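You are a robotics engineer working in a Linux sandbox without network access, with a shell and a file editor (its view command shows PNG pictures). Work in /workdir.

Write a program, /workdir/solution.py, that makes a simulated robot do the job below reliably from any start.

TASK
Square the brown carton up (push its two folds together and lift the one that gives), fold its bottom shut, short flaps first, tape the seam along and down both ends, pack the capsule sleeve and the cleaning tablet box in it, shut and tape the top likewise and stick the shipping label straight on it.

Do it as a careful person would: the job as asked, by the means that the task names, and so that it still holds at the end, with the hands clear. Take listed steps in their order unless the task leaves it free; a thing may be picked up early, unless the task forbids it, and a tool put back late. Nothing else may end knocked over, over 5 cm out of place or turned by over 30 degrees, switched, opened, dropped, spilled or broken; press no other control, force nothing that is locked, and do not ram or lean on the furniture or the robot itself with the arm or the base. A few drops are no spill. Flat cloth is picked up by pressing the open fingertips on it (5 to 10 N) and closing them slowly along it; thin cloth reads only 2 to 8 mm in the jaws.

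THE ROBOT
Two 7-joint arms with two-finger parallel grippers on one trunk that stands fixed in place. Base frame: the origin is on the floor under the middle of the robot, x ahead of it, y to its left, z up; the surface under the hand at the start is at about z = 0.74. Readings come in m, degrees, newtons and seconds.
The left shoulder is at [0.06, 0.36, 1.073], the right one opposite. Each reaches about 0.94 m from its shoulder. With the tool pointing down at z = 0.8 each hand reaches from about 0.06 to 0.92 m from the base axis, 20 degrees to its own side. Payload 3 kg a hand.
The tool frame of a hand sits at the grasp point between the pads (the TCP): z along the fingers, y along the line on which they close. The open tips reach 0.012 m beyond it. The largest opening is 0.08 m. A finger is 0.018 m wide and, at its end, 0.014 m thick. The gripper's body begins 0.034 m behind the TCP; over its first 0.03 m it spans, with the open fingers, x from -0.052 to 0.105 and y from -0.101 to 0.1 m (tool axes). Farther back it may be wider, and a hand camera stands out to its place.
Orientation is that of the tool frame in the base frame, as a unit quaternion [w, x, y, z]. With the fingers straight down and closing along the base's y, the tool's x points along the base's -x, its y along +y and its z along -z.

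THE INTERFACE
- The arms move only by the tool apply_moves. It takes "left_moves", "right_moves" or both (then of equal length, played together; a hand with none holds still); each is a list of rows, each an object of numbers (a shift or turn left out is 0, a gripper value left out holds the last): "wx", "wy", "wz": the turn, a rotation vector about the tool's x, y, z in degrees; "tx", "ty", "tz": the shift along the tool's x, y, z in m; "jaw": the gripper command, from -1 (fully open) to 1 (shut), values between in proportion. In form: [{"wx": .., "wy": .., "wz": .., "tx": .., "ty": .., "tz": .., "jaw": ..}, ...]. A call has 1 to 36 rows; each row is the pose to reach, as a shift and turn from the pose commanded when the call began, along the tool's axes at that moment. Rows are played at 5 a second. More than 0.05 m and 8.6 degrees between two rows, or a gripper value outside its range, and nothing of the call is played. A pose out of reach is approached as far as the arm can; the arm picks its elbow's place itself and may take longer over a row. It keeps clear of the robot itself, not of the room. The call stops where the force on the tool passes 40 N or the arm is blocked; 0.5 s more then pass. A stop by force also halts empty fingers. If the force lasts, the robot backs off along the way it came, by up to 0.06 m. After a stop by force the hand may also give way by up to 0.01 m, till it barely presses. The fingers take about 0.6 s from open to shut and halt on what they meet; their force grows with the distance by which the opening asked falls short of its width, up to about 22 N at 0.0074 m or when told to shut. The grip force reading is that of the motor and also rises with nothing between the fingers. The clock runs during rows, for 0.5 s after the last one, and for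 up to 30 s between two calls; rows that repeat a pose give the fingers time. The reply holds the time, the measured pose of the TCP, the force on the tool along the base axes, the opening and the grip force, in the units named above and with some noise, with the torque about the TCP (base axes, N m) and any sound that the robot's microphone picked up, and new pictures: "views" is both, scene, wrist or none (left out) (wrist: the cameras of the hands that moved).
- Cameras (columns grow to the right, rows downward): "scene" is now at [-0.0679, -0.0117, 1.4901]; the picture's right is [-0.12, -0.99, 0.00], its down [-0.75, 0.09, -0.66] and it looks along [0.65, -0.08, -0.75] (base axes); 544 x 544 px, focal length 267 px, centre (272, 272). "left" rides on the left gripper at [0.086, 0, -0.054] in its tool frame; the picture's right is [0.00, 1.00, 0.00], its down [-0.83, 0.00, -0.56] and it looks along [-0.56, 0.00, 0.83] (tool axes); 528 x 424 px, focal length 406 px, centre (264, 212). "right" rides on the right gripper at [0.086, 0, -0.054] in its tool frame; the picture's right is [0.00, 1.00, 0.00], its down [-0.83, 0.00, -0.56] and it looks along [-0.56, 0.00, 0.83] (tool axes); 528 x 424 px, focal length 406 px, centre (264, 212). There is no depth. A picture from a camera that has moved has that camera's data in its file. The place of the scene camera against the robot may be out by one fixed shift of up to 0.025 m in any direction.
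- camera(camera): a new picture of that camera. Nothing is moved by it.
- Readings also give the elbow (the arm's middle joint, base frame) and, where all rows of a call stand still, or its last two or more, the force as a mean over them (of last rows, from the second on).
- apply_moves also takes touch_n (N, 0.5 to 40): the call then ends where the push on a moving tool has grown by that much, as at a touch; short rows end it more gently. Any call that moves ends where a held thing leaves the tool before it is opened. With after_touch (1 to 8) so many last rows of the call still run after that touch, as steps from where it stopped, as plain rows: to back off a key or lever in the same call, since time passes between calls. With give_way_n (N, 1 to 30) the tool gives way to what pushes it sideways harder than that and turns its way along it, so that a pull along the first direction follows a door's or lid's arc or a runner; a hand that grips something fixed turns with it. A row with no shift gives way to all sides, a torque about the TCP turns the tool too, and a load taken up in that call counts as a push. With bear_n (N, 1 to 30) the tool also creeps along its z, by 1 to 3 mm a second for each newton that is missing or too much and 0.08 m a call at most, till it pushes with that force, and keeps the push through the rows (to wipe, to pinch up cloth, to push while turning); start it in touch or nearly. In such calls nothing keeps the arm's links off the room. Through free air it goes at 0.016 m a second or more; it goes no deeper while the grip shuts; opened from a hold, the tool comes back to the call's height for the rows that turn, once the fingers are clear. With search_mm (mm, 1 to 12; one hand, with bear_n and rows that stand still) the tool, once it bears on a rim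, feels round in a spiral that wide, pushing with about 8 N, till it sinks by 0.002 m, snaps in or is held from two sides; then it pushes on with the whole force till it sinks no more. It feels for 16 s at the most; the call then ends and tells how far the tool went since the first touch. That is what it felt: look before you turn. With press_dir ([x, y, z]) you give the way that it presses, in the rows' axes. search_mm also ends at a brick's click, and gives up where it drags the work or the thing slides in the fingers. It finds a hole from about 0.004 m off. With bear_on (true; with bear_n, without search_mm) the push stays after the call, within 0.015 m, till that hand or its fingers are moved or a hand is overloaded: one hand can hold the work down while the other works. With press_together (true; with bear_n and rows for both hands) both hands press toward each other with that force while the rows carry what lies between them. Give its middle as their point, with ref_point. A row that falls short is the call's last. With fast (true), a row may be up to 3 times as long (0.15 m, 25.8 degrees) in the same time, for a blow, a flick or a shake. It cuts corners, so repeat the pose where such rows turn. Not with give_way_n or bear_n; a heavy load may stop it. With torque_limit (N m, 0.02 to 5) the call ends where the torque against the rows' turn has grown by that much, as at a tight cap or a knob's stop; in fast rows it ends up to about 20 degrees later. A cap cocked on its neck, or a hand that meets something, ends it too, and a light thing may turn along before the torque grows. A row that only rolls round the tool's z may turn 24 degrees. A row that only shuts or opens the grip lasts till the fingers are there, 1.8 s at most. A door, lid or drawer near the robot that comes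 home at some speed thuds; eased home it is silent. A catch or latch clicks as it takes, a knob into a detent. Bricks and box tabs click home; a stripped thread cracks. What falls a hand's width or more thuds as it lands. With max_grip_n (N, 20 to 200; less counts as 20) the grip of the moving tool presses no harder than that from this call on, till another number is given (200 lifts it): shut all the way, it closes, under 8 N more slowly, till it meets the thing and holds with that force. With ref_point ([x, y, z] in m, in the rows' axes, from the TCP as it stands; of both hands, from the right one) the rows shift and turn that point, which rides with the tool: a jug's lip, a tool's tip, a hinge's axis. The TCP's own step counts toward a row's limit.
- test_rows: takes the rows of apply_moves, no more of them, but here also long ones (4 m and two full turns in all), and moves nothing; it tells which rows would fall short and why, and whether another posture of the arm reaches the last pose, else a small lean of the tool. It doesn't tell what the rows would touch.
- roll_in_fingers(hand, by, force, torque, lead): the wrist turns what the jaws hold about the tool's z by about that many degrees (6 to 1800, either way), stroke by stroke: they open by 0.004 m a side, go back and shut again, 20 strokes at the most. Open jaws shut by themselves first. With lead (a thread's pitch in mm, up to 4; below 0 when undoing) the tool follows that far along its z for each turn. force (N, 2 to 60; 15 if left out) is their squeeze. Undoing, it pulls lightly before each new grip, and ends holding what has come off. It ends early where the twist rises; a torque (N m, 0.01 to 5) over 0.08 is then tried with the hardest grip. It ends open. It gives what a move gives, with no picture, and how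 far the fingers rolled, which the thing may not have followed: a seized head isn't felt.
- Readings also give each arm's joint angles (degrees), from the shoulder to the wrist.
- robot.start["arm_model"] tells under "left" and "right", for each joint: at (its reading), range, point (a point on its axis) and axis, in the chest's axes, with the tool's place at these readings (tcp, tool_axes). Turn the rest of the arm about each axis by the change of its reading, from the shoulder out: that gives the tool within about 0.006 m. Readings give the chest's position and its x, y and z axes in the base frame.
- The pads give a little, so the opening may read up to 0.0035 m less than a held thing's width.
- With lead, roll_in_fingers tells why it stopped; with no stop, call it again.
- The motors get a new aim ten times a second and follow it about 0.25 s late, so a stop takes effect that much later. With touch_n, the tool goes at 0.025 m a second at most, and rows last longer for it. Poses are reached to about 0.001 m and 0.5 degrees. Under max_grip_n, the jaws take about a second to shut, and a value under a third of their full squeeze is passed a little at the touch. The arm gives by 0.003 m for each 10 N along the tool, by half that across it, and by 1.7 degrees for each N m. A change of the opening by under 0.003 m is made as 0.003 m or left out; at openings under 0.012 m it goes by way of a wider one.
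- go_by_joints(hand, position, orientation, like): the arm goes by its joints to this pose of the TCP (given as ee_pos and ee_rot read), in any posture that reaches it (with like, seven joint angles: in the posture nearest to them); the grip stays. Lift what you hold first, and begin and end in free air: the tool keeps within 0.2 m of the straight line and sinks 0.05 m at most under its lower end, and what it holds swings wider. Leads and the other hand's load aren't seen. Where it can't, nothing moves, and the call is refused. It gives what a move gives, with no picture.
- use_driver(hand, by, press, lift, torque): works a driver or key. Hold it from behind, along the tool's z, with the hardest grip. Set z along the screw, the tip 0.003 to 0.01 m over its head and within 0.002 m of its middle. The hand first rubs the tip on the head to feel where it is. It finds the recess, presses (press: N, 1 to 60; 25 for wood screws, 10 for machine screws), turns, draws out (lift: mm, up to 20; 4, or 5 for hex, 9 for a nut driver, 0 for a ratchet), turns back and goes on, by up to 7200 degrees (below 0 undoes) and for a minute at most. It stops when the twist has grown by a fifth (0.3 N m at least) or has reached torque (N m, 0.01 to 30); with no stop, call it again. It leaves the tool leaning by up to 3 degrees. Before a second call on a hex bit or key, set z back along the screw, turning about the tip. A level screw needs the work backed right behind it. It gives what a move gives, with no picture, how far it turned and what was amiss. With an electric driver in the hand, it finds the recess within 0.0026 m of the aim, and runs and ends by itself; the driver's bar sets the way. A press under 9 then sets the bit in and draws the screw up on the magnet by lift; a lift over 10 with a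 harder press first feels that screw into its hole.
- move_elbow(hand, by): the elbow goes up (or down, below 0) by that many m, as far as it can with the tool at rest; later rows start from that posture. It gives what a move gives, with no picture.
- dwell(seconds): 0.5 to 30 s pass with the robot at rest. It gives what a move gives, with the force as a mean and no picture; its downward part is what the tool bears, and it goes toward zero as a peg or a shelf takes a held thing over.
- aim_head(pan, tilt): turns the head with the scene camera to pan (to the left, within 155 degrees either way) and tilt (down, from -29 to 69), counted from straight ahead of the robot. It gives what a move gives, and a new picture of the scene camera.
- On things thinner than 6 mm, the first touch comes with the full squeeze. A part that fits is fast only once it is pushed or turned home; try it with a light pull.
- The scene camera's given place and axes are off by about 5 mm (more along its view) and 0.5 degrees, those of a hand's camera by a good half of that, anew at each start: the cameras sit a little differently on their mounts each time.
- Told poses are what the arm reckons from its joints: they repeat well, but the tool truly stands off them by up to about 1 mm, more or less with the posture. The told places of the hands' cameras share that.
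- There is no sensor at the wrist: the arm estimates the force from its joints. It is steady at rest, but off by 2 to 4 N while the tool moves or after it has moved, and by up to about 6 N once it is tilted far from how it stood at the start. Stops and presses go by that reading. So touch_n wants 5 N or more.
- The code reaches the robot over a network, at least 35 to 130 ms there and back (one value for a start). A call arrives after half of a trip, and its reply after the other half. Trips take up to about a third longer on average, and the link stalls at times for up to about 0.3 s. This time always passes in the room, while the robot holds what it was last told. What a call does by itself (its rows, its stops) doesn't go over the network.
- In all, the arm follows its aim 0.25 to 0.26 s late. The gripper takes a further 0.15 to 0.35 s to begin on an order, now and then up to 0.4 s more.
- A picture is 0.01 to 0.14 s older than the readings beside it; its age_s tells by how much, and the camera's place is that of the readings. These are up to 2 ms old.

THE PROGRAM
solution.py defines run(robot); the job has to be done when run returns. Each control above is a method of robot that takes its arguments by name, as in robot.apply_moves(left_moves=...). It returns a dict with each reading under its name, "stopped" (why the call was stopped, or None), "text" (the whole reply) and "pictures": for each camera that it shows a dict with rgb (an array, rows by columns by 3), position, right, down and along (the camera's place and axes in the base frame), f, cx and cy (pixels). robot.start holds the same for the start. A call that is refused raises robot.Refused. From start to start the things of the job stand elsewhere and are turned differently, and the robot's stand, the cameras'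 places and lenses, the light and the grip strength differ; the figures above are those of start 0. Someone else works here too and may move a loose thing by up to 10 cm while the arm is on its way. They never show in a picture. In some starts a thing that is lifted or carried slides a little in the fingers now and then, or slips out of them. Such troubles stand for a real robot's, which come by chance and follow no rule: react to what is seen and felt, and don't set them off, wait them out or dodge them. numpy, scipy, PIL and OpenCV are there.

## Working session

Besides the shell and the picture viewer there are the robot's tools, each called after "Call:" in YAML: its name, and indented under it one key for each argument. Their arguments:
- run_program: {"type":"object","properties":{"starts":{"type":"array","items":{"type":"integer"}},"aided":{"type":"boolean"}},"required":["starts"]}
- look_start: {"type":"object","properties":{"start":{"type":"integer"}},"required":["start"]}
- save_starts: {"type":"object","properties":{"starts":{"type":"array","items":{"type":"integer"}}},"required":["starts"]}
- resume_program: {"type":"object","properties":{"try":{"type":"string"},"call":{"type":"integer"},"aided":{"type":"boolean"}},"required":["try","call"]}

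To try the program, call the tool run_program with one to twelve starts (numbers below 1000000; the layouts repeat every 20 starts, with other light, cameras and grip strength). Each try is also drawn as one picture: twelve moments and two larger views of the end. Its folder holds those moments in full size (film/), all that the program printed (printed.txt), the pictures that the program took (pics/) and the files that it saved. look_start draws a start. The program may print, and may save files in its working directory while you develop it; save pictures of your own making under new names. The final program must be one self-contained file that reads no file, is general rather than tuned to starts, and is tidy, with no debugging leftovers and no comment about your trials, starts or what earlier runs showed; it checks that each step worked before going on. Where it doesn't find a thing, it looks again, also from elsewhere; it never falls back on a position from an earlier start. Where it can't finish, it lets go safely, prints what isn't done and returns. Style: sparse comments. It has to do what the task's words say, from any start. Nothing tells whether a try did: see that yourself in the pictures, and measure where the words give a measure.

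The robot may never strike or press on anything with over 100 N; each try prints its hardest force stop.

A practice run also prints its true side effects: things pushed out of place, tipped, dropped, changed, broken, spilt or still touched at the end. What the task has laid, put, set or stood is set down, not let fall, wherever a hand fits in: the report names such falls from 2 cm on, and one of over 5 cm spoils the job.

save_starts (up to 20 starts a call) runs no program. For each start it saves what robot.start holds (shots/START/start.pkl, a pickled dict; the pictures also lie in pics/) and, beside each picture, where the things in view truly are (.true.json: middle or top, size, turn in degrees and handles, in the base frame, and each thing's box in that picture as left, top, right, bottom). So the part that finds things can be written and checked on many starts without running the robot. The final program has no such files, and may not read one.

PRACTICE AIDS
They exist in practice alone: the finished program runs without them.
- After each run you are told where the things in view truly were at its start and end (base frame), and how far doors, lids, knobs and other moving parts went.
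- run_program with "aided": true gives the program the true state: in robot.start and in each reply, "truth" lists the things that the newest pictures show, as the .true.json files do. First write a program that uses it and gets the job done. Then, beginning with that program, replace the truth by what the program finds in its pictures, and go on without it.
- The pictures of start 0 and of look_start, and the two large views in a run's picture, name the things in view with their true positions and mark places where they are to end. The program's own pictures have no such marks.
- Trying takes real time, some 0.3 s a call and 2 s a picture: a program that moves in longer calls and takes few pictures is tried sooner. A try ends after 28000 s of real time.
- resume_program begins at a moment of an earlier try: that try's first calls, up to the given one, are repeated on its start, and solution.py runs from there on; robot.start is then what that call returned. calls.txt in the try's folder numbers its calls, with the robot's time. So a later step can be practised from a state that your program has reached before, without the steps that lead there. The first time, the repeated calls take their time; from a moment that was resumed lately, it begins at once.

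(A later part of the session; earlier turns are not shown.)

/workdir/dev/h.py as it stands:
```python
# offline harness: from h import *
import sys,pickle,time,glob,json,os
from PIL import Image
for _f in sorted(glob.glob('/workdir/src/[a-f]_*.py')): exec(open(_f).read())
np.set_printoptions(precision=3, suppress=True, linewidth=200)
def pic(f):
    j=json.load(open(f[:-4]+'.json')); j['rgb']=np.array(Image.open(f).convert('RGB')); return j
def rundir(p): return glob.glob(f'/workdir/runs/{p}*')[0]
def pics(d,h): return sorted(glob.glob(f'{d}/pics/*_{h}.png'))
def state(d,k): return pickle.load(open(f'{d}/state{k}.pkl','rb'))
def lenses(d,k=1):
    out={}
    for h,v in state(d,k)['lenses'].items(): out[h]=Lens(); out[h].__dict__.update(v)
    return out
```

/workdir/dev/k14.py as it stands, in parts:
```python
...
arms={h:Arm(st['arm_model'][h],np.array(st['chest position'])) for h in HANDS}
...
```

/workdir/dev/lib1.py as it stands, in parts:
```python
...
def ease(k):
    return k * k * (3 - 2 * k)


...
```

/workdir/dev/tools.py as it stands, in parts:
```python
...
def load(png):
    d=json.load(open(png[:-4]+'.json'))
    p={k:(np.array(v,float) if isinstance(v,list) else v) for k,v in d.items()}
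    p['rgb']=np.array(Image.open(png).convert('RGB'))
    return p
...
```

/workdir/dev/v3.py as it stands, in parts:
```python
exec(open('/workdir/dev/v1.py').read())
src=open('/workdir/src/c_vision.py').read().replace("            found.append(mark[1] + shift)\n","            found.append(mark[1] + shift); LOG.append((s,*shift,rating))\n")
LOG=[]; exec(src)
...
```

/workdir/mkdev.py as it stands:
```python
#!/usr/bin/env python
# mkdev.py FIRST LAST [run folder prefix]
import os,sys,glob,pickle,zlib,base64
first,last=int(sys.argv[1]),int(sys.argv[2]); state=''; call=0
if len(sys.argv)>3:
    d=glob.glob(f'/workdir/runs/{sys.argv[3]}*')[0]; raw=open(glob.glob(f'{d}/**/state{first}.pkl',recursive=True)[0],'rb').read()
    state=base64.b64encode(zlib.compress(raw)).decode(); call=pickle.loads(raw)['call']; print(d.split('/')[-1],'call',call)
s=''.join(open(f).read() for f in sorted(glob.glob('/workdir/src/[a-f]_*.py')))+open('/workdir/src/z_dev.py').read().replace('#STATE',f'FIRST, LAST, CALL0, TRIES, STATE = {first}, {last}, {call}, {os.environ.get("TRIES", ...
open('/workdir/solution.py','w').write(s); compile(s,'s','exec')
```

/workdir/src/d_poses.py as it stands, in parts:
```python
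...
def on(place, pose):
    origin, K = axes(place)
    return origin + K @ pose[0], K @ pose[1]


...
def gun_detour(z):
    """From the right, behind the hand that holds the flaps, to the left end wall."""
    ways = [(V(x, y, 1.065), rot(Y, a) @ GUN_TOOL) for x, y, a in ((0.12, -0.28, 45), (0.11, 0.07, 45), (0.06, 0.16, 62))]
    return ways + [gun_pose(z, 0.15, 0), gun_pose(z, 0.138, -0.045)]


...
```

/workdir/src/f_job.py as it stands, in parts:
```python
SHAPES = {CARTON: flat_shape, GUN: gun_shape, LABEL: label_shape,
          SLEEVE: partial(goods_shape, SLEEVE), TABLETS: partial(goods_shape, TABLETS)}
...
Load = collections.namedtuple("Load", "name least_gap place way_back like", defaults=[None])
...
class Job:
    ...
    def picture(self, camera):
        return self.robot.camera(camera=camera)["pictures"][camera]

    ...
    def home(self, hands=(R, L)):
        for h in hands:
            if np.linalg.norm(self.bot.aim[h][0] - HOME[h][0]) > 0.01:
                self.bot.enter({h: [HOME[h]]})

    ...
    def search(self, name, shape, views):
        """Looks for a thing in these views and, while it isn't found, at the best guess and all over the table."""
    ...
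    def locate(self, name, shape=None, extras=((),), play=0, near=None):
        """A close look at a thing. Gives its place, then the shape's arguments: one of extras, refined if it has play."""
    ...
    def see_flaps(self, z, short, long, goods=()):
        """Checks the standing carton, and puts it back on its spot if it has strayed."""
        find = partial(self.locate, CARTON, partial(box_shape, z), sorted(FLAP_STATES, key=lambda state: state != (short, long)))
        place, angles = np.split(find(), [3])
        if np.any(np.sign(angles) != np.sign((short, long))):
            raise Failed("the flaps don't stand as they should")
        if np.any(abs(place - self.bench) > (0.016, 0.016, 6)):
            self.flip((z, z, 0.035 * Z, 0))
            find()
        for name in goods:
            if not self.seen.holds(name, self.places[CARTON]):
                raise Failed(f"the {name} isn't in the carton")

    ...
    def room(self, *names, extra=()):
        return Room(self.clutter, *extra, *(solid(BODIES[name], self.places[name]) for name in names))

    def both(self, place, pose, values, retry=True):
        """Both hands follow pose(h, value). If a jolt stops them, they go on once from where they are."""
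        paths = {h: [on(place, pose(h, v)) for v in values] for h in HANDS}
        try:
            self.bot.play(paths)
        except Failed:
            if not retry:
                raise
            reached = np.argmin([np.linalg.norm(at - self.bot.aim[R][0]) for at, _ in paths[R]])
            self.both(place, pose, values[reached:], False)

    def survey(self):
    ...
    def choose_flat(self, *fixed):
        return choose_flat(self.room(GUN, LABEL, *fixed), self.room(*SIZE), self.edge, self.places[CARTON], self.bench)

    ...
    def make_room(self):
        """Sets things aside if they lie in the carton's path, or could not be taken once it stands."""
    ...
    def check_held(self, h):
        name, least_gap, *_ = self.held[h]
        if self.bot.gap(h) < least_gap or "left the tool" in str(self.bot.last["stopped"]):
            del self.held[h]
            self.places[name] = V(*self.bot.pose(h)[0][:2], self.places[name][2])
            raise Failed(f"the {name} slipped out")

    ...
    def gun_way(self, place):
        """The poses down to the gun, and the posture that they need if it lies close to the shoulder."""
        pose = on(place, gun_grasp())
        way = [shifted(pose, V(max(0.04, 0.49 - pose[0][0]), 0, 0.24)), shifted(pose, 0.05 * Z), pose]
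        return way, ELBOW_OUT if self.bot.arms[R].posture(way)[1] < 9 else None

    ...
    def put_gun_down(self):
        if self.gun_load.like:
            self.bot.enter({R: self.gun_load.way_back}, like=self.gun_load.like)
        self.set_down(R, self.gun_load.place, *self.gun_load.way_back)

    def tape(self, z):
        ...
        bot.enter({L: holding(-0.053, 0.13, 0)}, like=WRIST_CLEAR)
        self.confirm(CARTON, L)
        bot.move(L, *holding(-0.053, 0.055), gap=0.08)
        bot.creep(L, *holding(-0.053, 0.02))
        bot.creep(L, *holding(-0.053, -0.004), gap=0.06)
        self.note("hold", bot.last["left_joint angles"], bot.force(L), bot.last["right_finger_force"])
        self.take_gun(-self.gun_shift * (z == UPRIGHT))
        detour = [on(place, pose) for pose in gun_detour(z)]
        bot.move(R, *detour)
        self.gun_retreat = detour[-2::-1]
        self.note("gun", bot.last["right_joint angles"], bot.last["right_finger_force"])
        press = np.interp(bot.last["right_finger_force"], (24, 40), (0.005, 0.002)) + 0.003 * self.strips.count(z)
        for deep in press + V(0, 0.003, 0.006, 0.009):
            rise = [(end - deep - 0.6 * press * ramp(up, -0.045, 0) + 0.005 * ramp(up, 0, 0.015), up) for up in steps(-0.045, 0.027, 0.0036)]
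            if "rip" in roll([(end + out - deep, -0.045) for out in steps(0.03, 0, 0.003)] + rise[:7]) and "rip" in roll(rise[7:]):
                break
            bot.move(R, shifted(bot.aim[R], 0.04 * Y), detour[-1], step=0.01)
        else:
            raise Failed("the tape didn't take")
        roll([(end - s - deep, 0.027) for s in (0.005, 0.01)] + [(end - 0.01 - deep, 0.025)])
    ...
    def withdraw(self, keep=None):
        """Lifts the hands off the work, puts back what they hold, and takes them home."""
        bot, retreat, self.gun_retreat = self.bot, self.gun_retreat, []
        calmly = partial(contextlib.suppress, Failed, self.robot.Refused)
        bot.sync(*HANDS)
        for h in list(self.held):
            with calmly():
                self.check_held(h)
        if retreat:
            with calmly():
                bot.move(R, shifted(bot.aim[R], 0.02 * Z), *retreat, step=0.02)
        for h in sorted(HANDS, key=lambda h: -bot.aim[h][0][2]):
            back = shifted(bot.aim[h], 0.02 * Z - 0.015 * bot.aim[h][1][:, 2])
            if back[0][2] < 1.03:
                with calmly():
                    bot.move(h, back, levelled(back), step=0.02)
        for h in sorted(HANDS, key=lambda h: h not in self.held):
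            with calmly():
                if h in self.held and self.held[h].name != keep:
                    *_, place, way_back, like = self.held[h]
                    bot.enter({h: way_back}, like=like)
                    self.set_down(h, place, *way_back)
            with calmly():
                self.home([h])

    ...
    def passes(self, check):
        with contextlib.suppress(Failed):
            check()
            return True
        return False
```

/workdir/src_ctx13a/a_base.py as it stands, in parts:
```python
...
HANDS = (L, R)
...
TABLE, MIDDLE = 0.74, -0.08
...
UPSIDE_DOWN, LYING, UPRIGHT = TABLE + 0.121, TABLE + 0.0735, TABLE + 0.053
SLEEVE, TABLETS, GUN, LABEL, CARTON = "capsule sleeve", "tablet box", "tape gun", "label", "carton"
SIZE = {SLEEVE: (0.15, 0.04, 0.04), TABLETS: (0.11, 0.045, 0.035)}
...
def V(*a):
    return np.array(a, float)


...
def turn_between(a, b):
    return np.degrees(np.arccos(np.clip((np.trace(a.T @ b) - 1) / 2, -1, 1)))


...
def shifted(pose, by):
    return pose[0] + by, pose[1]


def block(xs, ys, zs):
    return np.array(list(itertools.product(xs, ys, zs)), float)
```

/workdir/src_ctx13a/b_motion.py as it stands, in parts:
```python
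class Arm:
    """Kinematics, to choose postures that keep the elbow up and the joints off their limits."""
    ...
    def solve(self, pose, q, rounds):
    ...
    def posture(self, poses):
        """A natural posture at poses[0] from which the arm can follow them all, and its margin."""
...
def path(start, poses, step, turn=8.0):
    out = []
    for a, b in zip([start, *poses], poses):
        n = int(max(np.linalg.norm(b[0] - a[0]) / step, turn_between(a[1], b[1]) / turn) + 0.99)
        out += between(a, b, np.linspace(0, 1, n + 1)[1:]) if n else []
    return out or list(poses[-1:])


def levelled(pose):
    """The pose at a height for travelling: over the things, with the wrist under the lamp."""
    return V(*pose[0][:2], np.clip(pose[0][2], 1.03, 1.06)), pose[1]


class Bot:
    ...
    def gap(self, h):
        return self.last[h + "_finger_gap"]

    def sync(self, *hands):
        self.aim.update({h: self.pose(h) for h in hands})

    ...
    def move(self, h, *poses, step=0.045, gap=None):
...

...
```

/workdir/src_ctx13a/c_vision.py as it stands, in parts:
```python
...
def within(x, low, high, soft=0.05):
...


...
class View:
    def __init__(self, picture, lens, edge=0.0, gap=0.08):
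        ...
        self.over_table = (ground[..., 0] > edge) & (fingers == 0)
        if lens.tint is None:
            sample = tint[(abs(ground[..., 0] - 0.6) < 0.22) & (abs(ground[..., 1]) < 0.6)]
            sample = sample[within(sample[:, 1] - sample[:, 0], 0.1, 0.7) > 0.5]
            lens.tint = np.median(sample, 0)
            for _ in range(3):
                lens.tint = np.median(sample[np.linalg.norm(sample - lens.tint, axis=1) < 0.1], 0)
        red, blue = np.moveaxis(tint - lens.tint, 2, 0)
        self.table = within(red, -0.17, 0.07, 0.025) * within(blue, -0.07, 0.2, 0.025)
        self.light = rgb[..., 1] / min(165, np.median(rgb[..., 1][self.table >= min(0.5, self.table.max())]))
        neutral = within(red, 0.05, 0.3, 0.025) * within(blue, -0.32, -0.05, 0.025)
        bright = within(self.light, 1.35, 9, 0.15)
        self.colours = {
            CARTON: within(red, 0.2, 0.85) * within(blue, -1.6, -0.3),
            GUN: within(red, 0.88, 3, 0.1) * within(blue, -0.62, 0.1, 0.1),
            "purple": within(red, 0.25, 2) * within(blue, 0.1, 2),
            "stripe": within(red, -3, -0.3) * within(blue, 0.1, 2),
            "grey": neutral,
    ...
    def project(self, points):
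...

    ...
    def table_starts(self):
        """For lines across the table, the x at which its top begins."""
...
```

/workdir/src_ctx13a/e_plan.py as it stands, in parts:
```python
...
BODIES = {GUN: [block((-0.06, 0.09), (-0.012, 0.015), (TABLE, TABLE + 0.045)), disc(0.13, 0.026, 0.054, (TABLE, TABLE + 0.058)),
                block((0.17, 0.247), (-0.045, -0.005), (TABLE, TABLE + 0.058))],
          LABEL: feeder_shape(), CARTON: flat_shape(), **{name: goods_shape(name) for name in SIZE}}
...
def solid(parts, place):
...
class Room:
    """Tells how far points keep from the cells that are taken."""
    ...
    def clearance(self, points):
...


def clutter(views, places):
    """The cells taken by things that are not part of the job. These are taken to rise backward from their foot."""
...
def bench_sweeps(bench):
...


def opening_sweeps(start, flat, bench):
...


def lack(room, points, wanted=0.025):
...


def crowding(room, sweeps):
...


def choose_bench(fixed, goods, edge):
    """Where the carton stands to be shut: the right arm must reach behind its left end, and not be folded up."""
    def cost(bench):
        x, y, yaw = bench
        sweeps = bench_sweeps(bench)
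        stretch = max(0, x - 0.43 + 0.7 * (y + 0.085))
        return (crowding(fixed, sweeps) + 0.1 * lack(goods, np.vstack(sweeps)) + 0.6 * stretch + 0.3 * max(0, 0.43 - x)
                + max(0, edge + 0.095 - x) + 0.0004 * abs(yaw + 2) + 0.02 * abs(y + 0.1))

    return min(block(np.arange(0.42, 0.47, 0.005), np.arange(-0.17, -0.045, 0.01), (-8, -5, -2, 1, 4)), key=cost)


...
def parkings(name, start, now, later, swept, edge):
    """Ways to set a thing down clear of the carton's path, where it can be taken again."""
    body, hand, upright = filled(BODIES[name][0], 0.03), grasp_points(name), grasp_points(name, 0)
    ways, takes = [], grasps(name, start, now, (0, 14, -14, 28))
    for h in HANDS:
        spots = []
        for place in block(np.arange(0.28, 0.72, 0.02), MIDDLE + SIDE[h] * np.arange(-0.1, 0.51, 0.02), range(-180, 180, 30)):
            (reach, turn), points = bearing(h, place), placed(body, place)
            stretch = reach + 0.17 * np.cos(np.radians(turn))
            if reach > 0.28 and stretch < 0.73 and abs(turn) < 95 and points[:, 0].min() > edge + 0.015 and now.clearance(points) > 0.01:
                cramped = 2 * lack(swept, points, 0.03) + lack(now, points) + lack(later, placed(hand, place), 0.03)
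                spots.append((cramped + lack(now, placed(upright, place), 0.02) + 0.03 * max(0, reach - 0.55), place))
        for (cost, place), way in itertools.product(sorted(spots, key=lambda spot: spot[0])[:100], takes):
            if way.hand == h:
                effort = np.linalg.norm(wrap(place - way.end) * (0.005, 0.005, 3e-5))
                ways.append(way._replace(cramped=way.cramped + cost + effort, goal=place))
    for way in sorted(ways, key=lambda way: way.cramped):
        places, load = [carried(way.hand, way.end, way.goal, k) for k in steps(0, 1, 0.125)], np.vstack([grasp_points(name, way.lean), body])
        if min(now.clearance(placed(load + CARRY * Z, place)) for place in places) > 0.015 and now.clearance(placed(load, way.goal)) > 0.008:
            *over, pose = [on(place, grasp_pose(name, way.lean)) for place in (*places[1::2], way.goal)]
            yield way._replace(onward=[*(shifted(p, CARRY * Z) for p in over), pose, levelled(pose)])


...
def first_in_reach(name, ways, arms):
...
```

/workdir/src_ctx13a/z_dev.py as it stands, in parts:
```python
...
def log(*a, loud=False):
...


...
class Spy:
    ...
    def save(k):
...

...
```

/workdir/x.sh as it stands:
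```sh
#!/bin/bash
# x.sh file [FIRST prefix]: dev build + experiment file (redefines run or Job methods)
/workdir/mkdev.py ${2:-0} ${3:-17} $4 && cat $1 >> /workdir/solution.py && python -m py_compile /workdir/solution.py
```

```bash
cd /workdir && cat dev/p5.py | head -30; cat > dev/k15.py <<'EOF'
exec(open('/workdir/dev/k14.py').read().split("if __name__")[0])
arms[R].low[3]=np.radians(27)
def elbow(place,z=UPSIDE_DOWN):
    poses=[on(place,p) for p in gun_detour(z)]; q=arms[R].posture(poses)[0]; out=[]
    for p in poses:
        q,m=arms[R].solve(p,q,40); out.append(round(np.degrees(q[3]) if m<1e-3 else -1000*m))
    return out
for b in ((0.455,-0.05,-5),(0.43,-0.085,-2),(0.42,-0.05,-2),(0.425,-0.05,-2),(0.42,-0.035,0),(0.42,-0.07,-5),(0.44,-0.11,4),(0.465,-0.16,-2),(0.46,-0.17,1),(0.41,-0.04,-5),(0.40,-0.03,-5),(0.43,-0.06,-8)):
    print(b, round(b[0]-0.43+0.7*(b[1]+0.085),3), elbow(V(*b)), elbow(V(*b),UPRIGHT))
s=pickle.load(open('/workdir/runs/117_start408/state1.pkl','rb'))['job']; print(s['places'])
rooms={'gun':Room(solid(BODIES[GUN],s['places'][GUN])),'lab':Room(solid(BODIES[LABEL],s['places'][LABEL])),'clut':Room(s['clutter'])}
for b in ((0.455,-0.05,-5),(0.42,-0.05,-2),(0.42,-0.05,-5),(0.42,-0.05,-8),(0.42,-0.07,-2),(0.41,-0.04,-5),(0.40,-0.03,-5)):
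    print(b)
    for n,r in rooms.items(): print('   ',n,[round(1000*r.clearance(p)) for p in bench_sweeps(V(*b))])
EOF
python dev/k15.py
```

```text
import pickle,glob,sys,time
exec(''.join(open(f).read() for f in sorted(glob.glob('/workdir/src/[a-f]_*.py'))))
np.set_printoptions(precision=3,suppress=True,linewidth=200)
S=pickle.load(open('/workdir/dev/surv.pkl','rb'))
st=pickle.load(open('/workdir/runs/100_start121/state14.pkl','rb'))
arms={h:Arm(st['start']['arm_model'][h],np.array(st['start']['chest position'])) for h in HANDS}
def margins(flat,bench):
    m=[arms[h].posture([on(flat,square_pose(h,a)) for a in (2,45,90,131)])[1] for h in HANDS]
    return np.round(m+[arms[h].posture([on(part_way(flat,bench,k),flip_pose(h,FLIPS[0],k,0.01)) for k in (0,0.3,0.6,1)])[1] for h in HANDS])
if __name__=='__main__':
  for i in (1,2,7,9,13,15):
    for x in (0,0.44,0.48):
        job=Job.__new__(Job); job.__dict__.update(S[i]); job.places=dict(job.places); job.places[GUN]=V(x or job.places[GUN][0],*job.places[GUN][1:])
        fixed=job.room(GUN,LABEL); job.plan_path(); flat=job.choose_flat(); start=job.places[CARTON]
        c=lambda sw:' '.join('%d'%min(99,1000*fixed.clearance(p)) for p in sw)
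        body=placed(np.vstack([filled(BODIES[GUN][0]),*BODIES[GUN][1:]]),job.places[GUN])
        print(i,x,job.bench,c(bench_sweeps(job.bench)),'|',flat,c(opening_sweeps(start,flat,job.bench)),margins(flat,job.bench),'body %.3f'%job.room(CARTON,*SIZE).clearance(body))
(0.455, -0.05, -5) 0.05 [107, 75, 45, -33, -2] [107, 75, 45, -18, 35]
(0.43, -0.085, -2) 0.0 [109, 86, 68, 55, 62] [109, 86, 68, 59, 64]
(0.42, -0.05, -2) 0.014 [111, 84, 62, 46, 55] [111, 84, 62, 52, 57]
(0.425, -0.05, -2) 0.019 [110, 82, 60, 43, 53] [110, 82, 60, 49, 55]
(0.42, -0.035, 0) 0.025 [109, 80, 57, 34, 48] [109, 80, 57, 43, 51]
(0.42, -0.07, -5) 0.0 [115, 88, 69, 56, 62] [115, 88, 69, 60, 64]
(0.44, -0.11, 4) -0.007 [100, 86, 70, 58, 64] [100, 86, 70, 62, 66]
(0.465, -0.16, -2) -0.017 [100, 87, 71, 59, 65] [100, 87, 71, 64, 67]
(0.46, -0.17, 1) -0.029 [97, 89, 75, 64, 70] [97, 89, 75, 68, 72]
(0.41, -0.04, -5) 0.011 [117, 86, 65, 49, 58] [117, 86, 65, 54, 59]
(0.4, -0.03, -5) 0.009 [119, 87, 66, 51, 59] [119, 87, 66, 55, 60]
(0.43, -0.06, -8) 0.018 [116, 85, 63, 48, 56] [116, 85, 63, 52, 58]
{'carton': array([ 0.395, -0.044, -8.5  ]), 'tape gun': array([ 0.455, -0.352,  5.25 ]), 'label': array([ 0.585,  0.302, -5.25 ]), 'capsule sleeve': array([  0.59 ,   0.075, -57.   ]), 'tablet box': array([ 0.687, -0.081, 77.5  ])}
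(0.455, -0.05, -5)
    gun [6, 52, 133, 114, 185, 316, 89, 125, 61, -16, 37, 96, 57, -20]
    lab [45, 65, 210, 211, 152, 128, 117, 143, 99, 20, 106, 120, 86, 20]
    clut [-1, -20, 87, 90, 60, 269, -31, -14, -8, 19, -36, -23, -14, -20]
(0.42, -0.05, -2)
    gun [17, 52, 138, 121, 204, 330, 88, 137, 65, 13, 61, 109, 61, 9]
    lab [45, 101, 211, 202, 163, 152, 149, 163, 102, 20, 131, 140, 99, 24]
    clut [-16, -33, 83, 96, 58, 282, -33, -28, -9, -16, -46, -22, -18, -18]
(0.42, -0.05, -5)
    gun [21, 52, 132, 114, 206, 327, 91, 138, 66, 13, 61, 109, 62, 3]
    lab [45, 90, 218, 211, 159, 148, 139, 158, 103, 20, 131, 137, 101, 24]
    clut [-23, -41, 84, 104, 63, 284, -35, -23, -12, -16, -46, -22, -14, -26]
(0.42, -0.05, -8)
    gun [27, 52, 126, 108, 208, 323, 97, 140, 66, 13, 61, 109, 63, 9]
    lab [45, 80, 221, 218, 157, 144, 129, 154, 103, 20, 131, 135, 98, 24]
    clut [-24, -42, 85, 112, 69, 285, -28, -16, -15, -16, -46, -21, -18, -27]
(0.42, -0.07, -2)
    gun [4, 48, 124, 104, 190, 312, 78, 124, 61, -15, 53, 96, 56, -15]
    lab [45, 109, 230, 222, 169, 167, 156, 171, 118, 20, 139, 148, 110, 24]
    clut [-17, -32, 63, 79, 39, 262, -29, -24, -20, -16, -52, -29, -15, -30]
(0.41, -0.04, -5)
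    gun [34, 56, 139, 123, 220, 339, 100, 145, 72, 22, 72, 116, 67, 20]
    lab [45, 93, 209, 201, 160, 147, 142, 160, 98, 21, 132, 140, 95, 24]
    clut [-18, -36, 93, 117, 76, 293, -29, -14, -19, -16, -41, -17, -19, -28]
(0.4, -0.03, -5)
    gun [45, 61, 147, 133, 234, 352, 110, 152, 81, 22, 80, 123, 75, 34]
    lab [45, 99, 200, 191, 162, 147, 145, 160, 95, 25, 135, 144, 90, 24]
    clut [-28, -30, 103, 130, 89, 300, -29, -10, -20, -15, -33, -19, -26, -29]
```

```bash
cd /workdir && cat > dev/cl.py <<'EOF'
import sys; sys.path.insert(0,'/workdir/dev')
from h import *
def top(d):
    s=state(d,1)['job']; c=s['clutter']; h=c.sum(2).astype(np.float32)
    img=cv2.applyColorMap(np.uint8(np.clip(h*12+60*(h>0),0,255)),cv2.COLORMAP_INFERNO)[...,::-1].copy()
    for n,p in s['places'].items(): img[solid(BODIES[n],p).any(2)]+=np.uint8([0,90,0])
    img=cv2.resize(img[::-1,::-1],None,fx=4,fy=4,interpolation=cv2.INTER_NEAREST)
    cv2.putText(img,d.split('/')[-1],(5,15),0,0.5,(255,255,255)); return img
if __name__=='__main__':
    ds=[rundir(p) for p in sys.argv[1:]]
    ims=[top(d) for d in ds]
    if len(ds)==1:
        ps=[np.array(Image.open(f).convert('RGB')) for f in (pics(ds[0],'left')[1],pics(ds[0],'right')[1])]
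        row=np.hstack(ps); ims=[np.vstack([row,np.pad(ims[0],((0,0),(0,row.shape[1]-ims[0].shape[1]),(0,0)))])]
    else:
        ims+= [ims[0]*0]*(len(ims)%2); ims=[np.vstack([np.hstack(ims[i:i+2]) for i in range(0,len(ims),2)])]
    Image.fromarray(ims[0]).save('/tmp/cl.png')
EOF
python dev/cl.py 117_start408
```

```text
(no output)
```

View /tmp/cl.png

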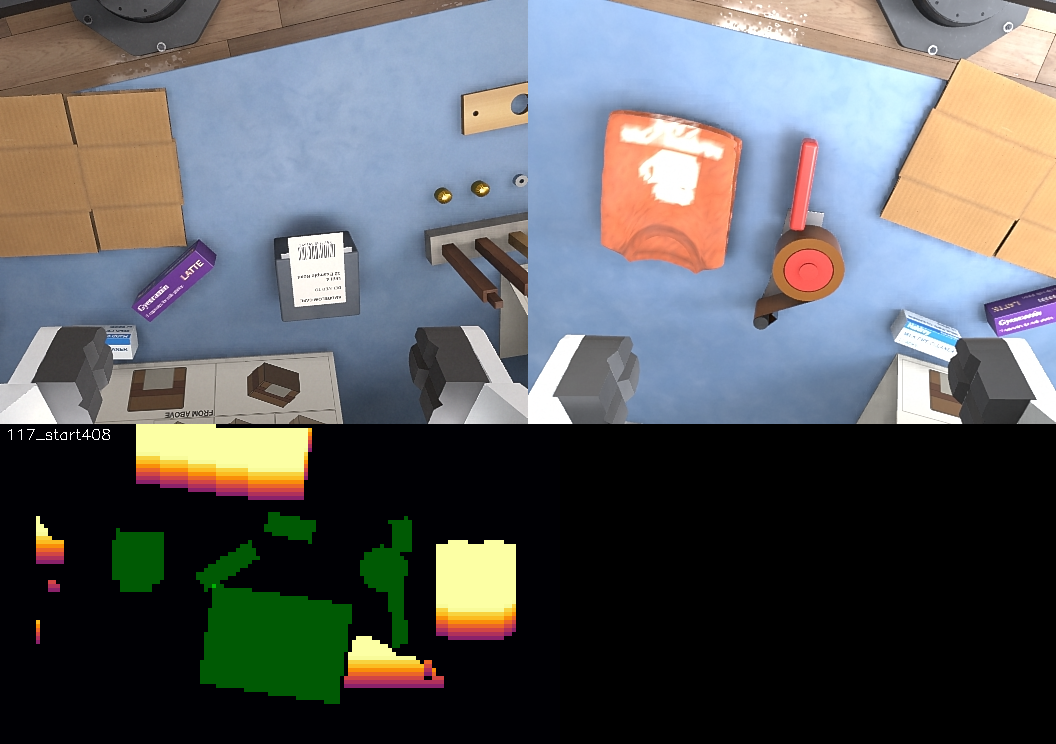

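```bash
cd /workdir && cat > dev/cl2.py <<'EOF'
import sys; sys.path.insert(0,'/workdir/dev')
from h import *
d=rundir('117_start408'); ln=lenses(d); s=state(d,1)['job']
for h in HANDS:
  for i in (1,2):
    p=pic(pics(d,h)[i]); v=View(p,ln[h],s['edge'])
    t=np.log(v.rgb[...,::2]/v.rgb[...,1:2])-ln[h].tint
    print(h,i,'tint',ln[h].tint)
    for x,y in ((0.3,-0.25),(0.32,-0.3),(0.36,-0.25),(0.4,-0.24),(0.33,-0.4),(0.33,-0.6),(0.5,-0.25),(0.65,-0.45),(0.33,0.2),(0.45,0.2)):
        u=v.project(V(x,y,TABLE)).round().astype(int)
        if 3<u[0]<524 and 3<u[1]<420: print('   ',x,y,v.rgb[u[1]-3:u[1]+4,u[0]-3:u[0]+4].mean((0,1)).round(),t[u[1]-3:u[1]+4,u[0]-3:u[0]+4].mean((0,1)),'%.2f'%v.table[u[1]-3:u[1]+4,u[0]-3:u[0]+4].mean())
EOF
python dev/cl2.py; python dev/cl.py 117_start400 117_start402 117_start403 117_start404 117_start409 114_start405 114_start406 114_start410
```

```text
left 1 tint [-0.143  0.175]
    0.33 0.2 [145. 165. 194.] [ 0.017 -0.012] 1.00
    0.45 0.2 [151. 171. 202.] [ 0.016 -0.013] 1.00
left 2 tint [-0.143  0.175]
    0.5 -0.25 [114. 131. 158.] [0.005 0.008] 1.00
    0.33 0.2 [171. 194. 228.] [ 0.018 -0.013] 1.00
    0.45 0.2 [173. 196. 230.] [ 0.019 -0.016] 1.00
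right 1 tint [-0.171  0.204]
    0.3 -0.25 [212. 250. 259.] [ 0.007 -0.17 ] 0.00
    0.32 -0.3 [208. 245. 259.] [ 0.007 -0.149] 0.00
    0.36 -0.25 [209. 246. 259.] [ 0.008 -0.152] 0.00
    0.4 -0.24 [192. 227. 259.] [ 0.004 -0.071] 0.48
    0.33 -0.4 [195. 229. 259.] [ 0.011 -0.083] 0.25
    0.33 -0.6 [170. 202. 250.] [-0.004  0.006] 1.00
    0.5 -0.25 [176. 206. 250.] [ 0.014 -0.008] 1.00
    0.65 -0.45 [141. 166. 203.] [ 0.01  -0.001] 0.96
right 2 tint [-0.171  0.204]
    0.3 -0.25 [196. 232. 259.] [ 0.005 -0.093] 0.10
    0.32 -0.3 [186. 220. 259.] [ 0.001 -0.042] 0.98
    0.36 -0.25 [189. 223. 259.] [ 0.005 -0.055] 0.79
    0.4 -0.24 [177. 209. 253.] [ 0.006 -0.014] 1.00
    0.33 -0.4 [171. 201. 242.] [ 0.009 -0.016] 1.00
    0.33 -0.6 [158. 189. 232.] [-0.01   0.003] 1.00
    0.5 -0.25 [164. 192. 234.] [ 0.013 -0.009] 1.00
    0.65 -0.45 [129. 151. 186.] [0.008 0.   ] 0.97
```

View /tmp/cl.png

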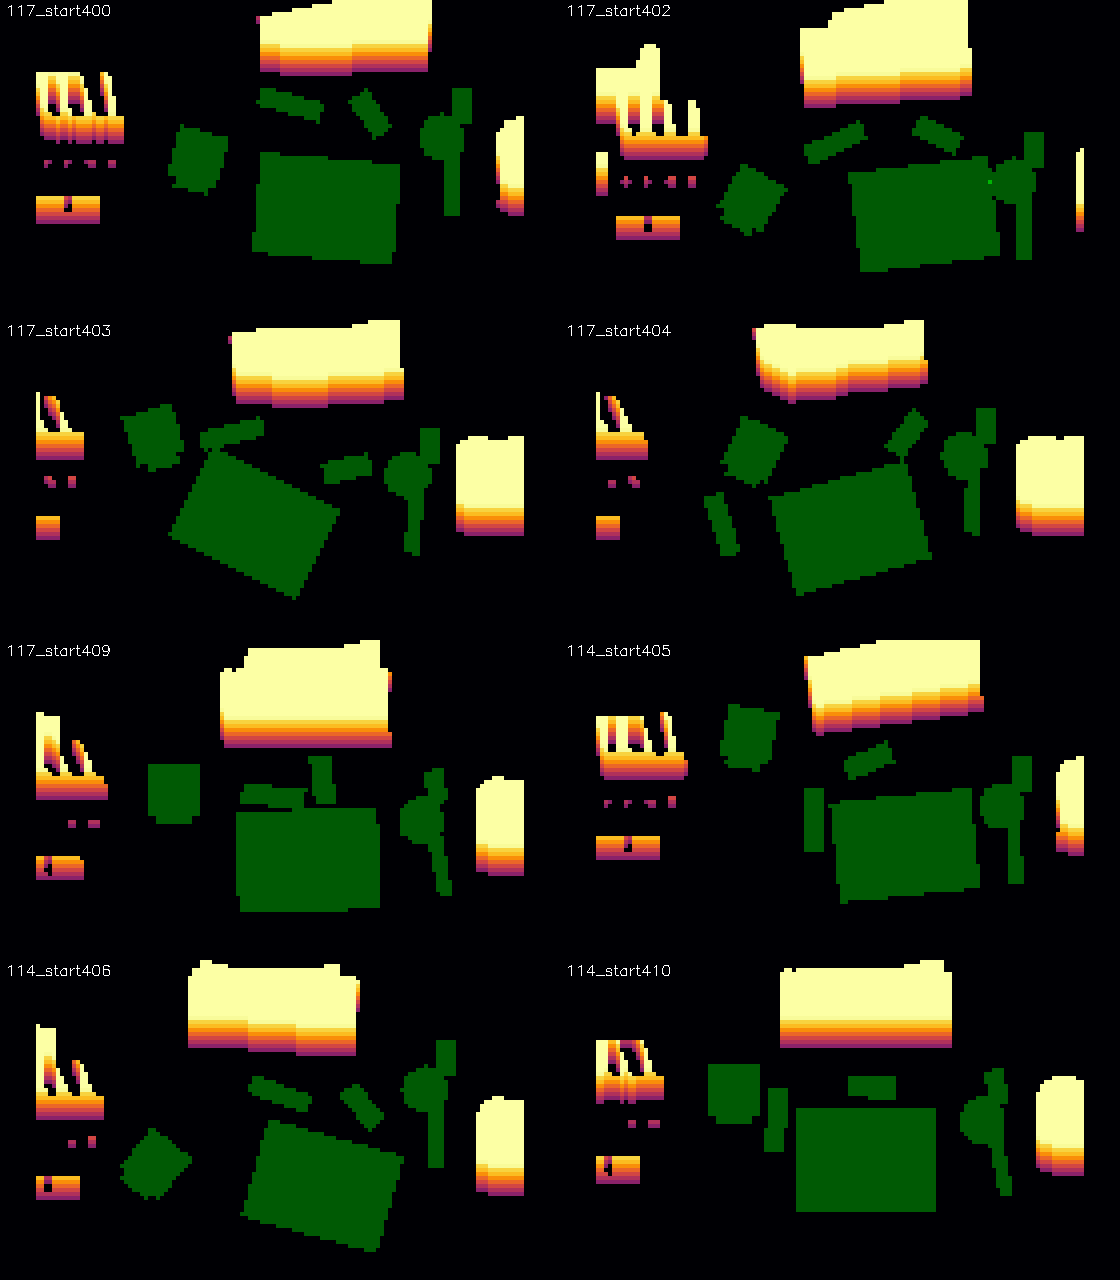

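```bash
cd /workdir && python - <<'EOF'
def sub(p,a,b):
    s=open(p).read(); assert s.count(a)==1,(p,a,s.count(a)); open(p,'w').write(s.replace(a,b))
sub('src/c_vision.py','''        self.table = within(red, -0.17, 0.07, 0.025) * within(blue, -0.07, 0.2, 0.025)
''','''        overexposed = rgb[..., 2] > 254
        self.table = within(red, -0.17, 0.07, 0.025) * np.maximum(within(blue, -0.07, 0.2, 0.025), overexposed)
''')
sub('src/e_plan.py','''def choose_bench(fixed, goods, edge):
    """Where the carton stands to be shut: the right arm must reach behind its left end, and not be folded up."""
''','''def stretch(carton):
    """How far the carton stands beyond the line up to which the right arm gets behind its left end with ease."""
    return max(0, carton[0] - 0.43 + 0.7 * (carton[1] + 0.085))


def choose_bench(fixed, goods, edge):
    """Where the carton stands to be shut."""
''')
sub('src/e_plan.py','''        stretch = max(0, x - 0.43 + 0.7 * (y + 0.085))
        return (crowding(fixed, sweeps) + 0.1 * lack(goods, np.vstack(sweeps)) + 0.6 * stretch + 0.3 * max(0, 0.43 - x)
                + max(0, edge + 0.095 - x) + 0.0004 * abs(yaw + 2) + 0.02 * abs(y + 0.1))

    return min(block(np.arange(0.42, 0.47, 0.005), np.arange(-0.17, -0.045, 0.01), (-8, -5, -2, 1, 4)), key=cost)
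''','''        return (crowding(fixed, sweeps) + 0.1 * lack(goods, np.vstack(sweeps)) + 0.6 * stretch(bench) + 0.3 * max(0, 0.43 - x)
                + max(0, edge + 0.095 - x) + 0.0004 * abs(yaw + 2) + 0.02 * abs(y + 0.1))

    benches = block(np.arange(0.42, 0.47, 0.005), np.arange(-0.17, -0.045, 0.01), (-8, -5, -2, 1, 4))
    return min((bench for bench in benches if stretch(bench) < 0.02), key=cost)
''')
sub('src/e_plan.py','''            stretch = reach + 0.17 * np.cos(np.radians(turn))
            if reach > 0.28 and stretch < 0.73 and''','''            to_wrist = reach + 0.17 * np.cos(np.radians(turn))
            if reach > 0.28 and to_wrist < 0.73 and''')
sub('src/f_job.py','''        if np.any(abs(place - self.bench) > (0.016, 0.016, 6)):''','''        if np.any(abs(place - self.bench) > (0.016, 0.016, 6)) or stretch(place) > 0.026:''')
sub('src/b_motion.py','''def levelled(pose):''','''def nearest(poses, pose):
    return np.argmin([np.linalg.norm(p - pose[0]) + 0.003 * turn_between(r, pose[1]) for p, r in poses])


def levelled(pose):''')
sub('src/f_job.py','''            reached = np.argmin([np.linalg.norm(at - self.bot.aim[R][0]) for at, _ in paths[R]])
            self.both(place, pose, values[reached:], False)
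''','''            self.both(place, pose, values[nearest(paths[R], self.bot.aim[R]):], False)
''')
sub('src/f_job.py','''        bot.move(R, *detour)
        self.gun_retreat = detour[-2::-1]
''','''        self.gun_retreat = detour[-2::-1]
        bot.move(R, *detour)
''')
sub('src/f_job.py','''        for h in list(self.held):
            with calmly():
                self.check_held(h)
        if retreat:
            with calmly():
                bot.move(R, shifted(bot.aim[R], 0.02 * Z), *retreat, step=0.02)
''','''        for h in list(self.held):
            self.passes(partial(self.check_held, h))
        for pose in retreat and [shifted(bot.aim[R], 0.02 * Z), *retreat[nearest(retreat, bot.aim[R]):]]:
            with calmly():
                bot.move(R, pose, step=0.02)
''')
sub('src/f_job.py','''            with calmly():
                self.home([h])

''','''            with calmly():
                self.home([h])
            if h in self.held:
                self.passes(partial(self.check_held, h))

''')
EOF
grep -h "^  J" runs/1{07,14,17}_*/log.txt | awk '{for(i=1;i<=NF;i++) if($i=="low") print $(i+1)}' | sort -n | uniq -c | head; grep "^  J" runs/1{07,14,17}_*/log.txt | awk '{for(i=1;i<=NF;i++) if($i=="low" && $(i+1)<0.93) print}' | cut -c6-130
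cat > dev/p7.py <<'EOF'
# re-survey offline from runs' pictures and plan
import sys; sys.path.insert(0,'/workdir/dev')
from h import *
class B: pass
def resurvey(d):
    s=state(d,1); job=Job.__new__(Job); job.lenses=lenses(d)
    P={h:[pic(f) for f in pics(d,h)[1:3]] for h in HANDS}
    starts=sum((View(P[h][0],job.lenses[h]).table_starts() for h in HANDS),[]); job.edge=float(np.percentile(starts,25))
    views=[View(P[h][i],job.lenses[h],job.edge) for i in (0,1) for h in HANDS]
    res={n:max((v.search(n,sh) for v in views),key=lambda r:r[0]) for n,sh in SHAPES.items()}
    job.places={n:r[1] for n,r in res.items()}; job.clutter=clutter(views[:2],job.places)
    job.bot=B(); job.bot.arms={h:Arm(s['start']['arm_model'][h],np.array(s['start']['chest position'])) for h in HANDS}
    return job,res
if __name__=='__main__':
  for p in sys.argv[1:]:
    job,res=resurvey(rundir(p)); job.gun_load=None; job.gun_shift=0; job.blocked=set(); notes=[]; arms=job.bot.arms
    job.locate=lambda name: job.places[name]
    def take_gun(shift=0): job.places[GUN]=job.places[GUN]+shift*X; notes.append('gun %.2f'%shift)
    job.take_gun=take_gun; job.put_gun_down=lambda:None
    def take_goods(name,ways):
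        w=first_in_reach(name,ways,arms); notes.append(f'{name[:3]} {w and (w.hand[0],w.lean,w.roll,round(float(w.cramped),3))} {w and w.goal.round(2)}'); job.n=name; return w
    job.take_goods=take_goods
    def set_down(h,place,*p): job.places[job.n]=place
    job.set_down=set_down
    job.make_room(); flat=job.choose_flat(*SIZE); fixed=job.room(GUN,LABEL); start=job.places[CARTON]
    mn=lambda room,sw:'%d'%(1000*min(room.clearance(p) for p in sw))
    print(p,'edge %.3f'%job.edge,[round(float(r[0]),2) for r in res.values()],job.bench,mn(fixed,bench_sweeps(job.bench)),flat,mn(fixed,opening_sweeps(start,flat,job.bench)),*notes)
EOF
python dev/p7.py 117_start408 117_start403 106_start216 107_start301
```

```text
      5 0.81
      3 0.82
      2 0.83
      3 0.84
      1 0.85
      2 0.93
      1 0.94
     10 0.95
      7 0.96
     16 0.97
107_start301/log.txt:  J 85 l -136 51 139 168 -4 42 -63 > 33 -21 -1 142 14 69 22 low 0.81 lamp 0.13
107_start307/log.txt:  J 92 l -111 45 136 167 -18 28 -32 > 39 -22 -6 142 12 68 24 low 0.81 lamp 0.13
107_start315/log.txt:  J 119 l -121 41 143 165 4 33 -60 > 39 -26 -5 146 12 69 26 low 0.82 lamp 0.15
107_start319/log.txt:  J 64 l -131 49 138 168 -7 37 -55 > 33 -18 -3 138 13 69 21 low 0.81 lamp 0.10
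114_start405/log.txt:  J 70 l -112 34 136 158 4 33 -63 > 38 -22 -6 142 12 69 24 low 0.84 lamp 0.13
114_start406/log.txt:  J 79 l -108 44 129 162 -12 34 -51 > 39 -25 -5 145 12 68 26 low 0.82 lamp 0.15
114_start409/log.txt:  J 73 l -127 47 138 165 -3 40 -65 > 38 -25 -3 145 13 69 25 low 0.81 lamp 0.15
114_start411/log.txt:  J 60 l -108 34 135 158 4 30 -60 > 39 -22 -6 142 12 68 25 low 0.84 lamp 0.13
114_start413/log.txt:  J 75 l -125 35 142 159 10 39 -76 > 37 -23 -4 143 13 69 24 low 0.84 lamp 0.14
117_start400/log.txt:  J 72 l -107 31 134 154 8 32 -66 > 39 -21 -6 142 12 68 24 low 0.85 lamp 0.13
117_start402/log.txt:  J 72 l -102 41 130 163 -28 24 -18 > 38 -18 -7 139 12 69 22 low 0.82 lamp 0.10
117_start404/log.txt:  J 78 l -95 29 131 156 -5 21 -38 > -3 -42 2 158 2 64 -2 low 0.83 lamp 0.17
117_start408/log.txt:  J 77 l -139 47 137 166 -4 39 -63 > 26 -11 2 132 14 70 18 low 0.83 lamp 0.06
117_start409/log.txt:  J 73 l -127 45 139 164 0 40 -67 > 38 -25 -3 145 13 69 25 low 0.81 lamp 0.15
117_start408 edge 0.282 [0.73, 0.83, 0.71, 0.85, 0.98] [ 0.42 -0.05 -2.  ] 8 [ 0.408 -0.04   3.   ] 32 tab ('r', 28, 0, 0.01) [  0.62  -0.12 120.  ] cap ('l', 0, 0, 0.002) [  0.38   0.42 120.  ]
117_start403 edge 0.282 [0.86, 0.9, 0.78, 0.92, 0.91] [ 0.42 -0.07 -5.  ] 14 [ 0.434  0.009 -4.   ] 33 tab ('r', 0, 0, 0.019) [  0.62  -0.18 120.  ] cap ('l', 14, -14, 0.018) [ 0.38  0.34 90.  ]Traceback (most recent call last):
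  File "/workdir/dev/p7.py", line 16, in <module>
    job,res=resurvey(rundir(p)); job.gun_load=None; job.gun_shift=0; job.blocked=set(); notes=[]; arms=job.bot.arms
            ~~~~~~~~^^^^^^^^^^^
  File "/workdir/dev/p7.py", line 8, in resurvey
    starts=sum((View(P[h][0],job.lenses[h]).table_starts() for h in HANDS),[]); job.edge=float(np.percentile(starts,25))
  File "/workdir/dev/p7.py", line 8, in <genexpr>
    starts=sum((View(P[h][0],job.lenses[h]).table_starts() for h in HANDS),[]); job.edge=float(np.percentile(starts,25))
                     ~~~~^^^
IndexError: list index out of range
```

```bash
cd /workdir && sed -n '136,152p' runs/117_start408/calls.txt; cat > dev/e1.py <<'EOF'
def tape(self, z):
    self.bot.sync(*HANDS)
    own = self.places[GUN].copy()
    way, like = self.gun_way(own)
    self.gun_load = Load(GUN, 0.015, own, way[::2], like)
    self.places[GUN] = V(0.448, -0.422, 22)
    self.locate(GUN)
    self.take_gun()
    log(self.bot.gap(R), self.bot.last["right_finger_force"])
    self.picture(R); self.picture("scene")
    log({k: (1000 * v).round() for k, v in self.robot.inhand.items()}, self.robot.T.get("red tape gun"))
    self.put_gun_down()
    self.locate(GUN)
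    raise SystemExit
Job.tape = tape
EOF
./x.sh dev/e1.py 6 7 117_start408
```

```text
136 363.9 s camera
137 365.9 s apply_moves
138 368.1 s apply_moves
139 369.4 s apply_moves
140 371.9 s go_by_joints
141 373.2 s apply_moves
142 375.2 s apply_moves
143 376.5 s apply_moves
144 378.3 s go_by_joints
145 380.5 s apply_moves
146 380.6 s camera
147 384.2 s apply_moves
148 386.7 s apply_moves
149 386.8 s camera
150 389.2 s apply_moves
151 389.3 s camera
152 391.2 s apply_moves
117_start408 call 118
```

Call:
resume_program:
  try: "117_start408"
  call: 146
  aided: true

```text
start 408: the program ran to its end; ended at 413 s after 19 calls; force stops 0; side effects: none; picture: runs/121_start408/film.png
truly, at the start (base frame, m): brown carton middle [0.406, 0.029, 0.742], turned -99.0 degrees; capsule sleeve middle [0.59, 0.075, 0.76], turned 122.0 degrees; brown carton inside top [0.362, 0.036, 0.813], turned -99.0 degrees; cleaning tablet box middle [0.684, -0.082, 0.757], turned 78.0 degrees; shipping label middle [0.585, 0.302, 0.815], turned -95.0 degrees; brown carton back top flap middle [0.47, -0.122, 0.751], turned to 0.0 degrees (shut 90.0, open 0.0); red tape gun middle [0.546, -0.328, 0.769], turned 4.0 degrees; brown carton front top flap middle [0.491, 0.016, 0.742], turned to 0.0 degrees (shut 90.0, open 0.0); brown carton back wall middle [0.385, -0.109, 0.751], turned to 178.0 degrees (shut 90.0, open 0.0); brown carton left top flap middle [0.492, 0.046, 0.748], turned to 0.0 degrees (shut 90.0, open 0.0); label feeder middle [0.611, 0.3, 0.777], turned -95.0 degrees; brown carton left wall middle [0.411, 0.059, 0.748], turned to 2.0 degrees (shut 90.0, open 0.0); long dark post middle [0.615, 0.505, 0.832], turned -90.0 degrees; leaflet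 middle [0.866, 0.085, 0.873], turned -97.0 degrees; brown carton back bottom flap middle [0.3, -0.096, 0.751], turned to 0.0 degrees (shut 90.0, open 0.0); long dark post middle [0.615, 0.555, 0.832], turned -90.0 degrees
truly, at the end (base frame, m): brown carton middle [0.383, -0.035, 0.861], turned -93.0 degrees; capsule sleeve middle [0.481, 0.399, 0.76], turned -90.0 degrees; brown carton inside top [0.454, -0.038, 0.906], turned -93.0 degrees; cleaning tablet box middle [0.359, 0.359, 0.757], turned 60.0 degrees; shipping label middle [0.585, 0.302, 0.815], turned -95.0 degrees; red tape gun middle [0.546, -0.327, 0.769], turned 5.0 degrees; brown carton right wall middle [0.449, -0.143, 0.861], turned to 87.2 degrees (shut 90.0, open 0.0); brown carton right bottom flap middle [0.453, -0.108, 0.906], turned to 92.9 degrees (shut 90.0, open 0.0); folded orange t-shirt middle [0.522, -0.535, 0.791], turned -90.0 degrees; folded orange t-shirt middle [0.522, -0.54, 0.771], turned -89.0 degrees; brown carton right top flap middle [0.449, -0.143, 0.779], turned to 0.0 degrees (shut 90.0, open 0.0); folded orange t-shirt middle [0.521, -0.533, 0.75], turned -91.0 degrees; brown carton back bottom flap middle [0.497, -0.047, 0.934], turned to 52.9 degrees (shut 90.0, open 0.0); brown carton front bottom flap middle [0.411, -0.036, 0.934], turned to 52.9 degrees (shut 90.0, open 0.0); brown carton back wall middle [0.526, -0.049, 0.861], turned to 92.8 degrees (shut 90.0, open 0.0); long dark post middle [0.615, 0.505, 0.832], turned -90.0 degrees
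truly, parts that move: brown carton back top flap turns from 90 (shut) to 0 (open) degrees: 0 at the start, 0 to 1.2 on the way, 0.7 at the end; brown carton front top flap turns from 90 (shut) to 0 (open) degrees: 0 at the start, 0 to 1.5 on the way, 1.1 at the end; brown carton back wall turns from 90 (shut) to 0 (open) degrees: 178 at the start, 92.6 to 178 on the way, 92.8 at the end; brown carton left top flap turns from 90 (shut) to 0 (open) degrees: 0 at the start, 0 to 0 on the way, 0 at the end; brown carton left wall turns from 90 (shut) to 0 (open) degrees: 2 at the start, 2 to 87.4 on the way, 87.2 at the end; brown carton back bottom flap turns from 90 (shut) to 0 (open) degrees: 0 at the start, 0 to 89.9 on the way, 52.9 at the end; brown carton front bottom flap turns from 90 (shut) to 0 (open) degrees: 52.5 at the start, 52.5 to 89.8 on the way, 52.9 at the end; brown carton left bottom flap turns from 90 (shut) to 0 (open) degrees: 89.5 at the start, 89.5 to 89.7 on the way, 89.5 at the end
6 tape the bottom t0 c118
  tap 0.454 -0.369 [8.3] m0.65 err 1 -0 0.3 
  tap 0.453 -0.369 [8.] m0.66 err -0 0 0.0 
  confirm tap [-2 0 0] 0.8590
  ! 127 stopped in row 10 (right hand): the force on the tool changed by as much as was asked; the commanded
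0.022 43.5
{'gun': array([-34.,  17.,  14.])} {'name': 'red tape gun', 'centre': [0.581, -0.34, 1.006], 'size': [0.307, 0.125, 0.058], 'yaw': 8.0, 'tilt': 0, 'foot_top_z': [0.976, 1.035], 'handles': [[0.491, -0.37, 1.006]]}
  ! 133 stopped in row 7 (right hand): the force on the tool changed by as much as was asked; the commanded 
  tap 0.455 -0.352 [5.7] m0.71 err 1 1 0.7
```

```bash
cd /workdir && cat > dev/e1.py <<'EOF'
_p, _n = Job.passes, [0]
def passes(self, check):
    ok = _p(self, check)
    if getattr(check, "func", None) == self.bot.lower and not _n[0]:
        _n[0] = 1
        return False
    return ok
Job.passes = passes
_t = Job.take_gun
def take_gun(self, shift=0.0):
    _t(self, shift)
    self.picture(R)
    log("inhand", {k: (1000 * v).round() for k, v in self.robot.inhand.items()}, self.robot.T.get("red tape gun"), self.bot.gap(R))
Job.take_gun = take_gun
EOF
./x.sh dev/e1.py 14 15 114_start413
```

```text
114_start413 call 268
```

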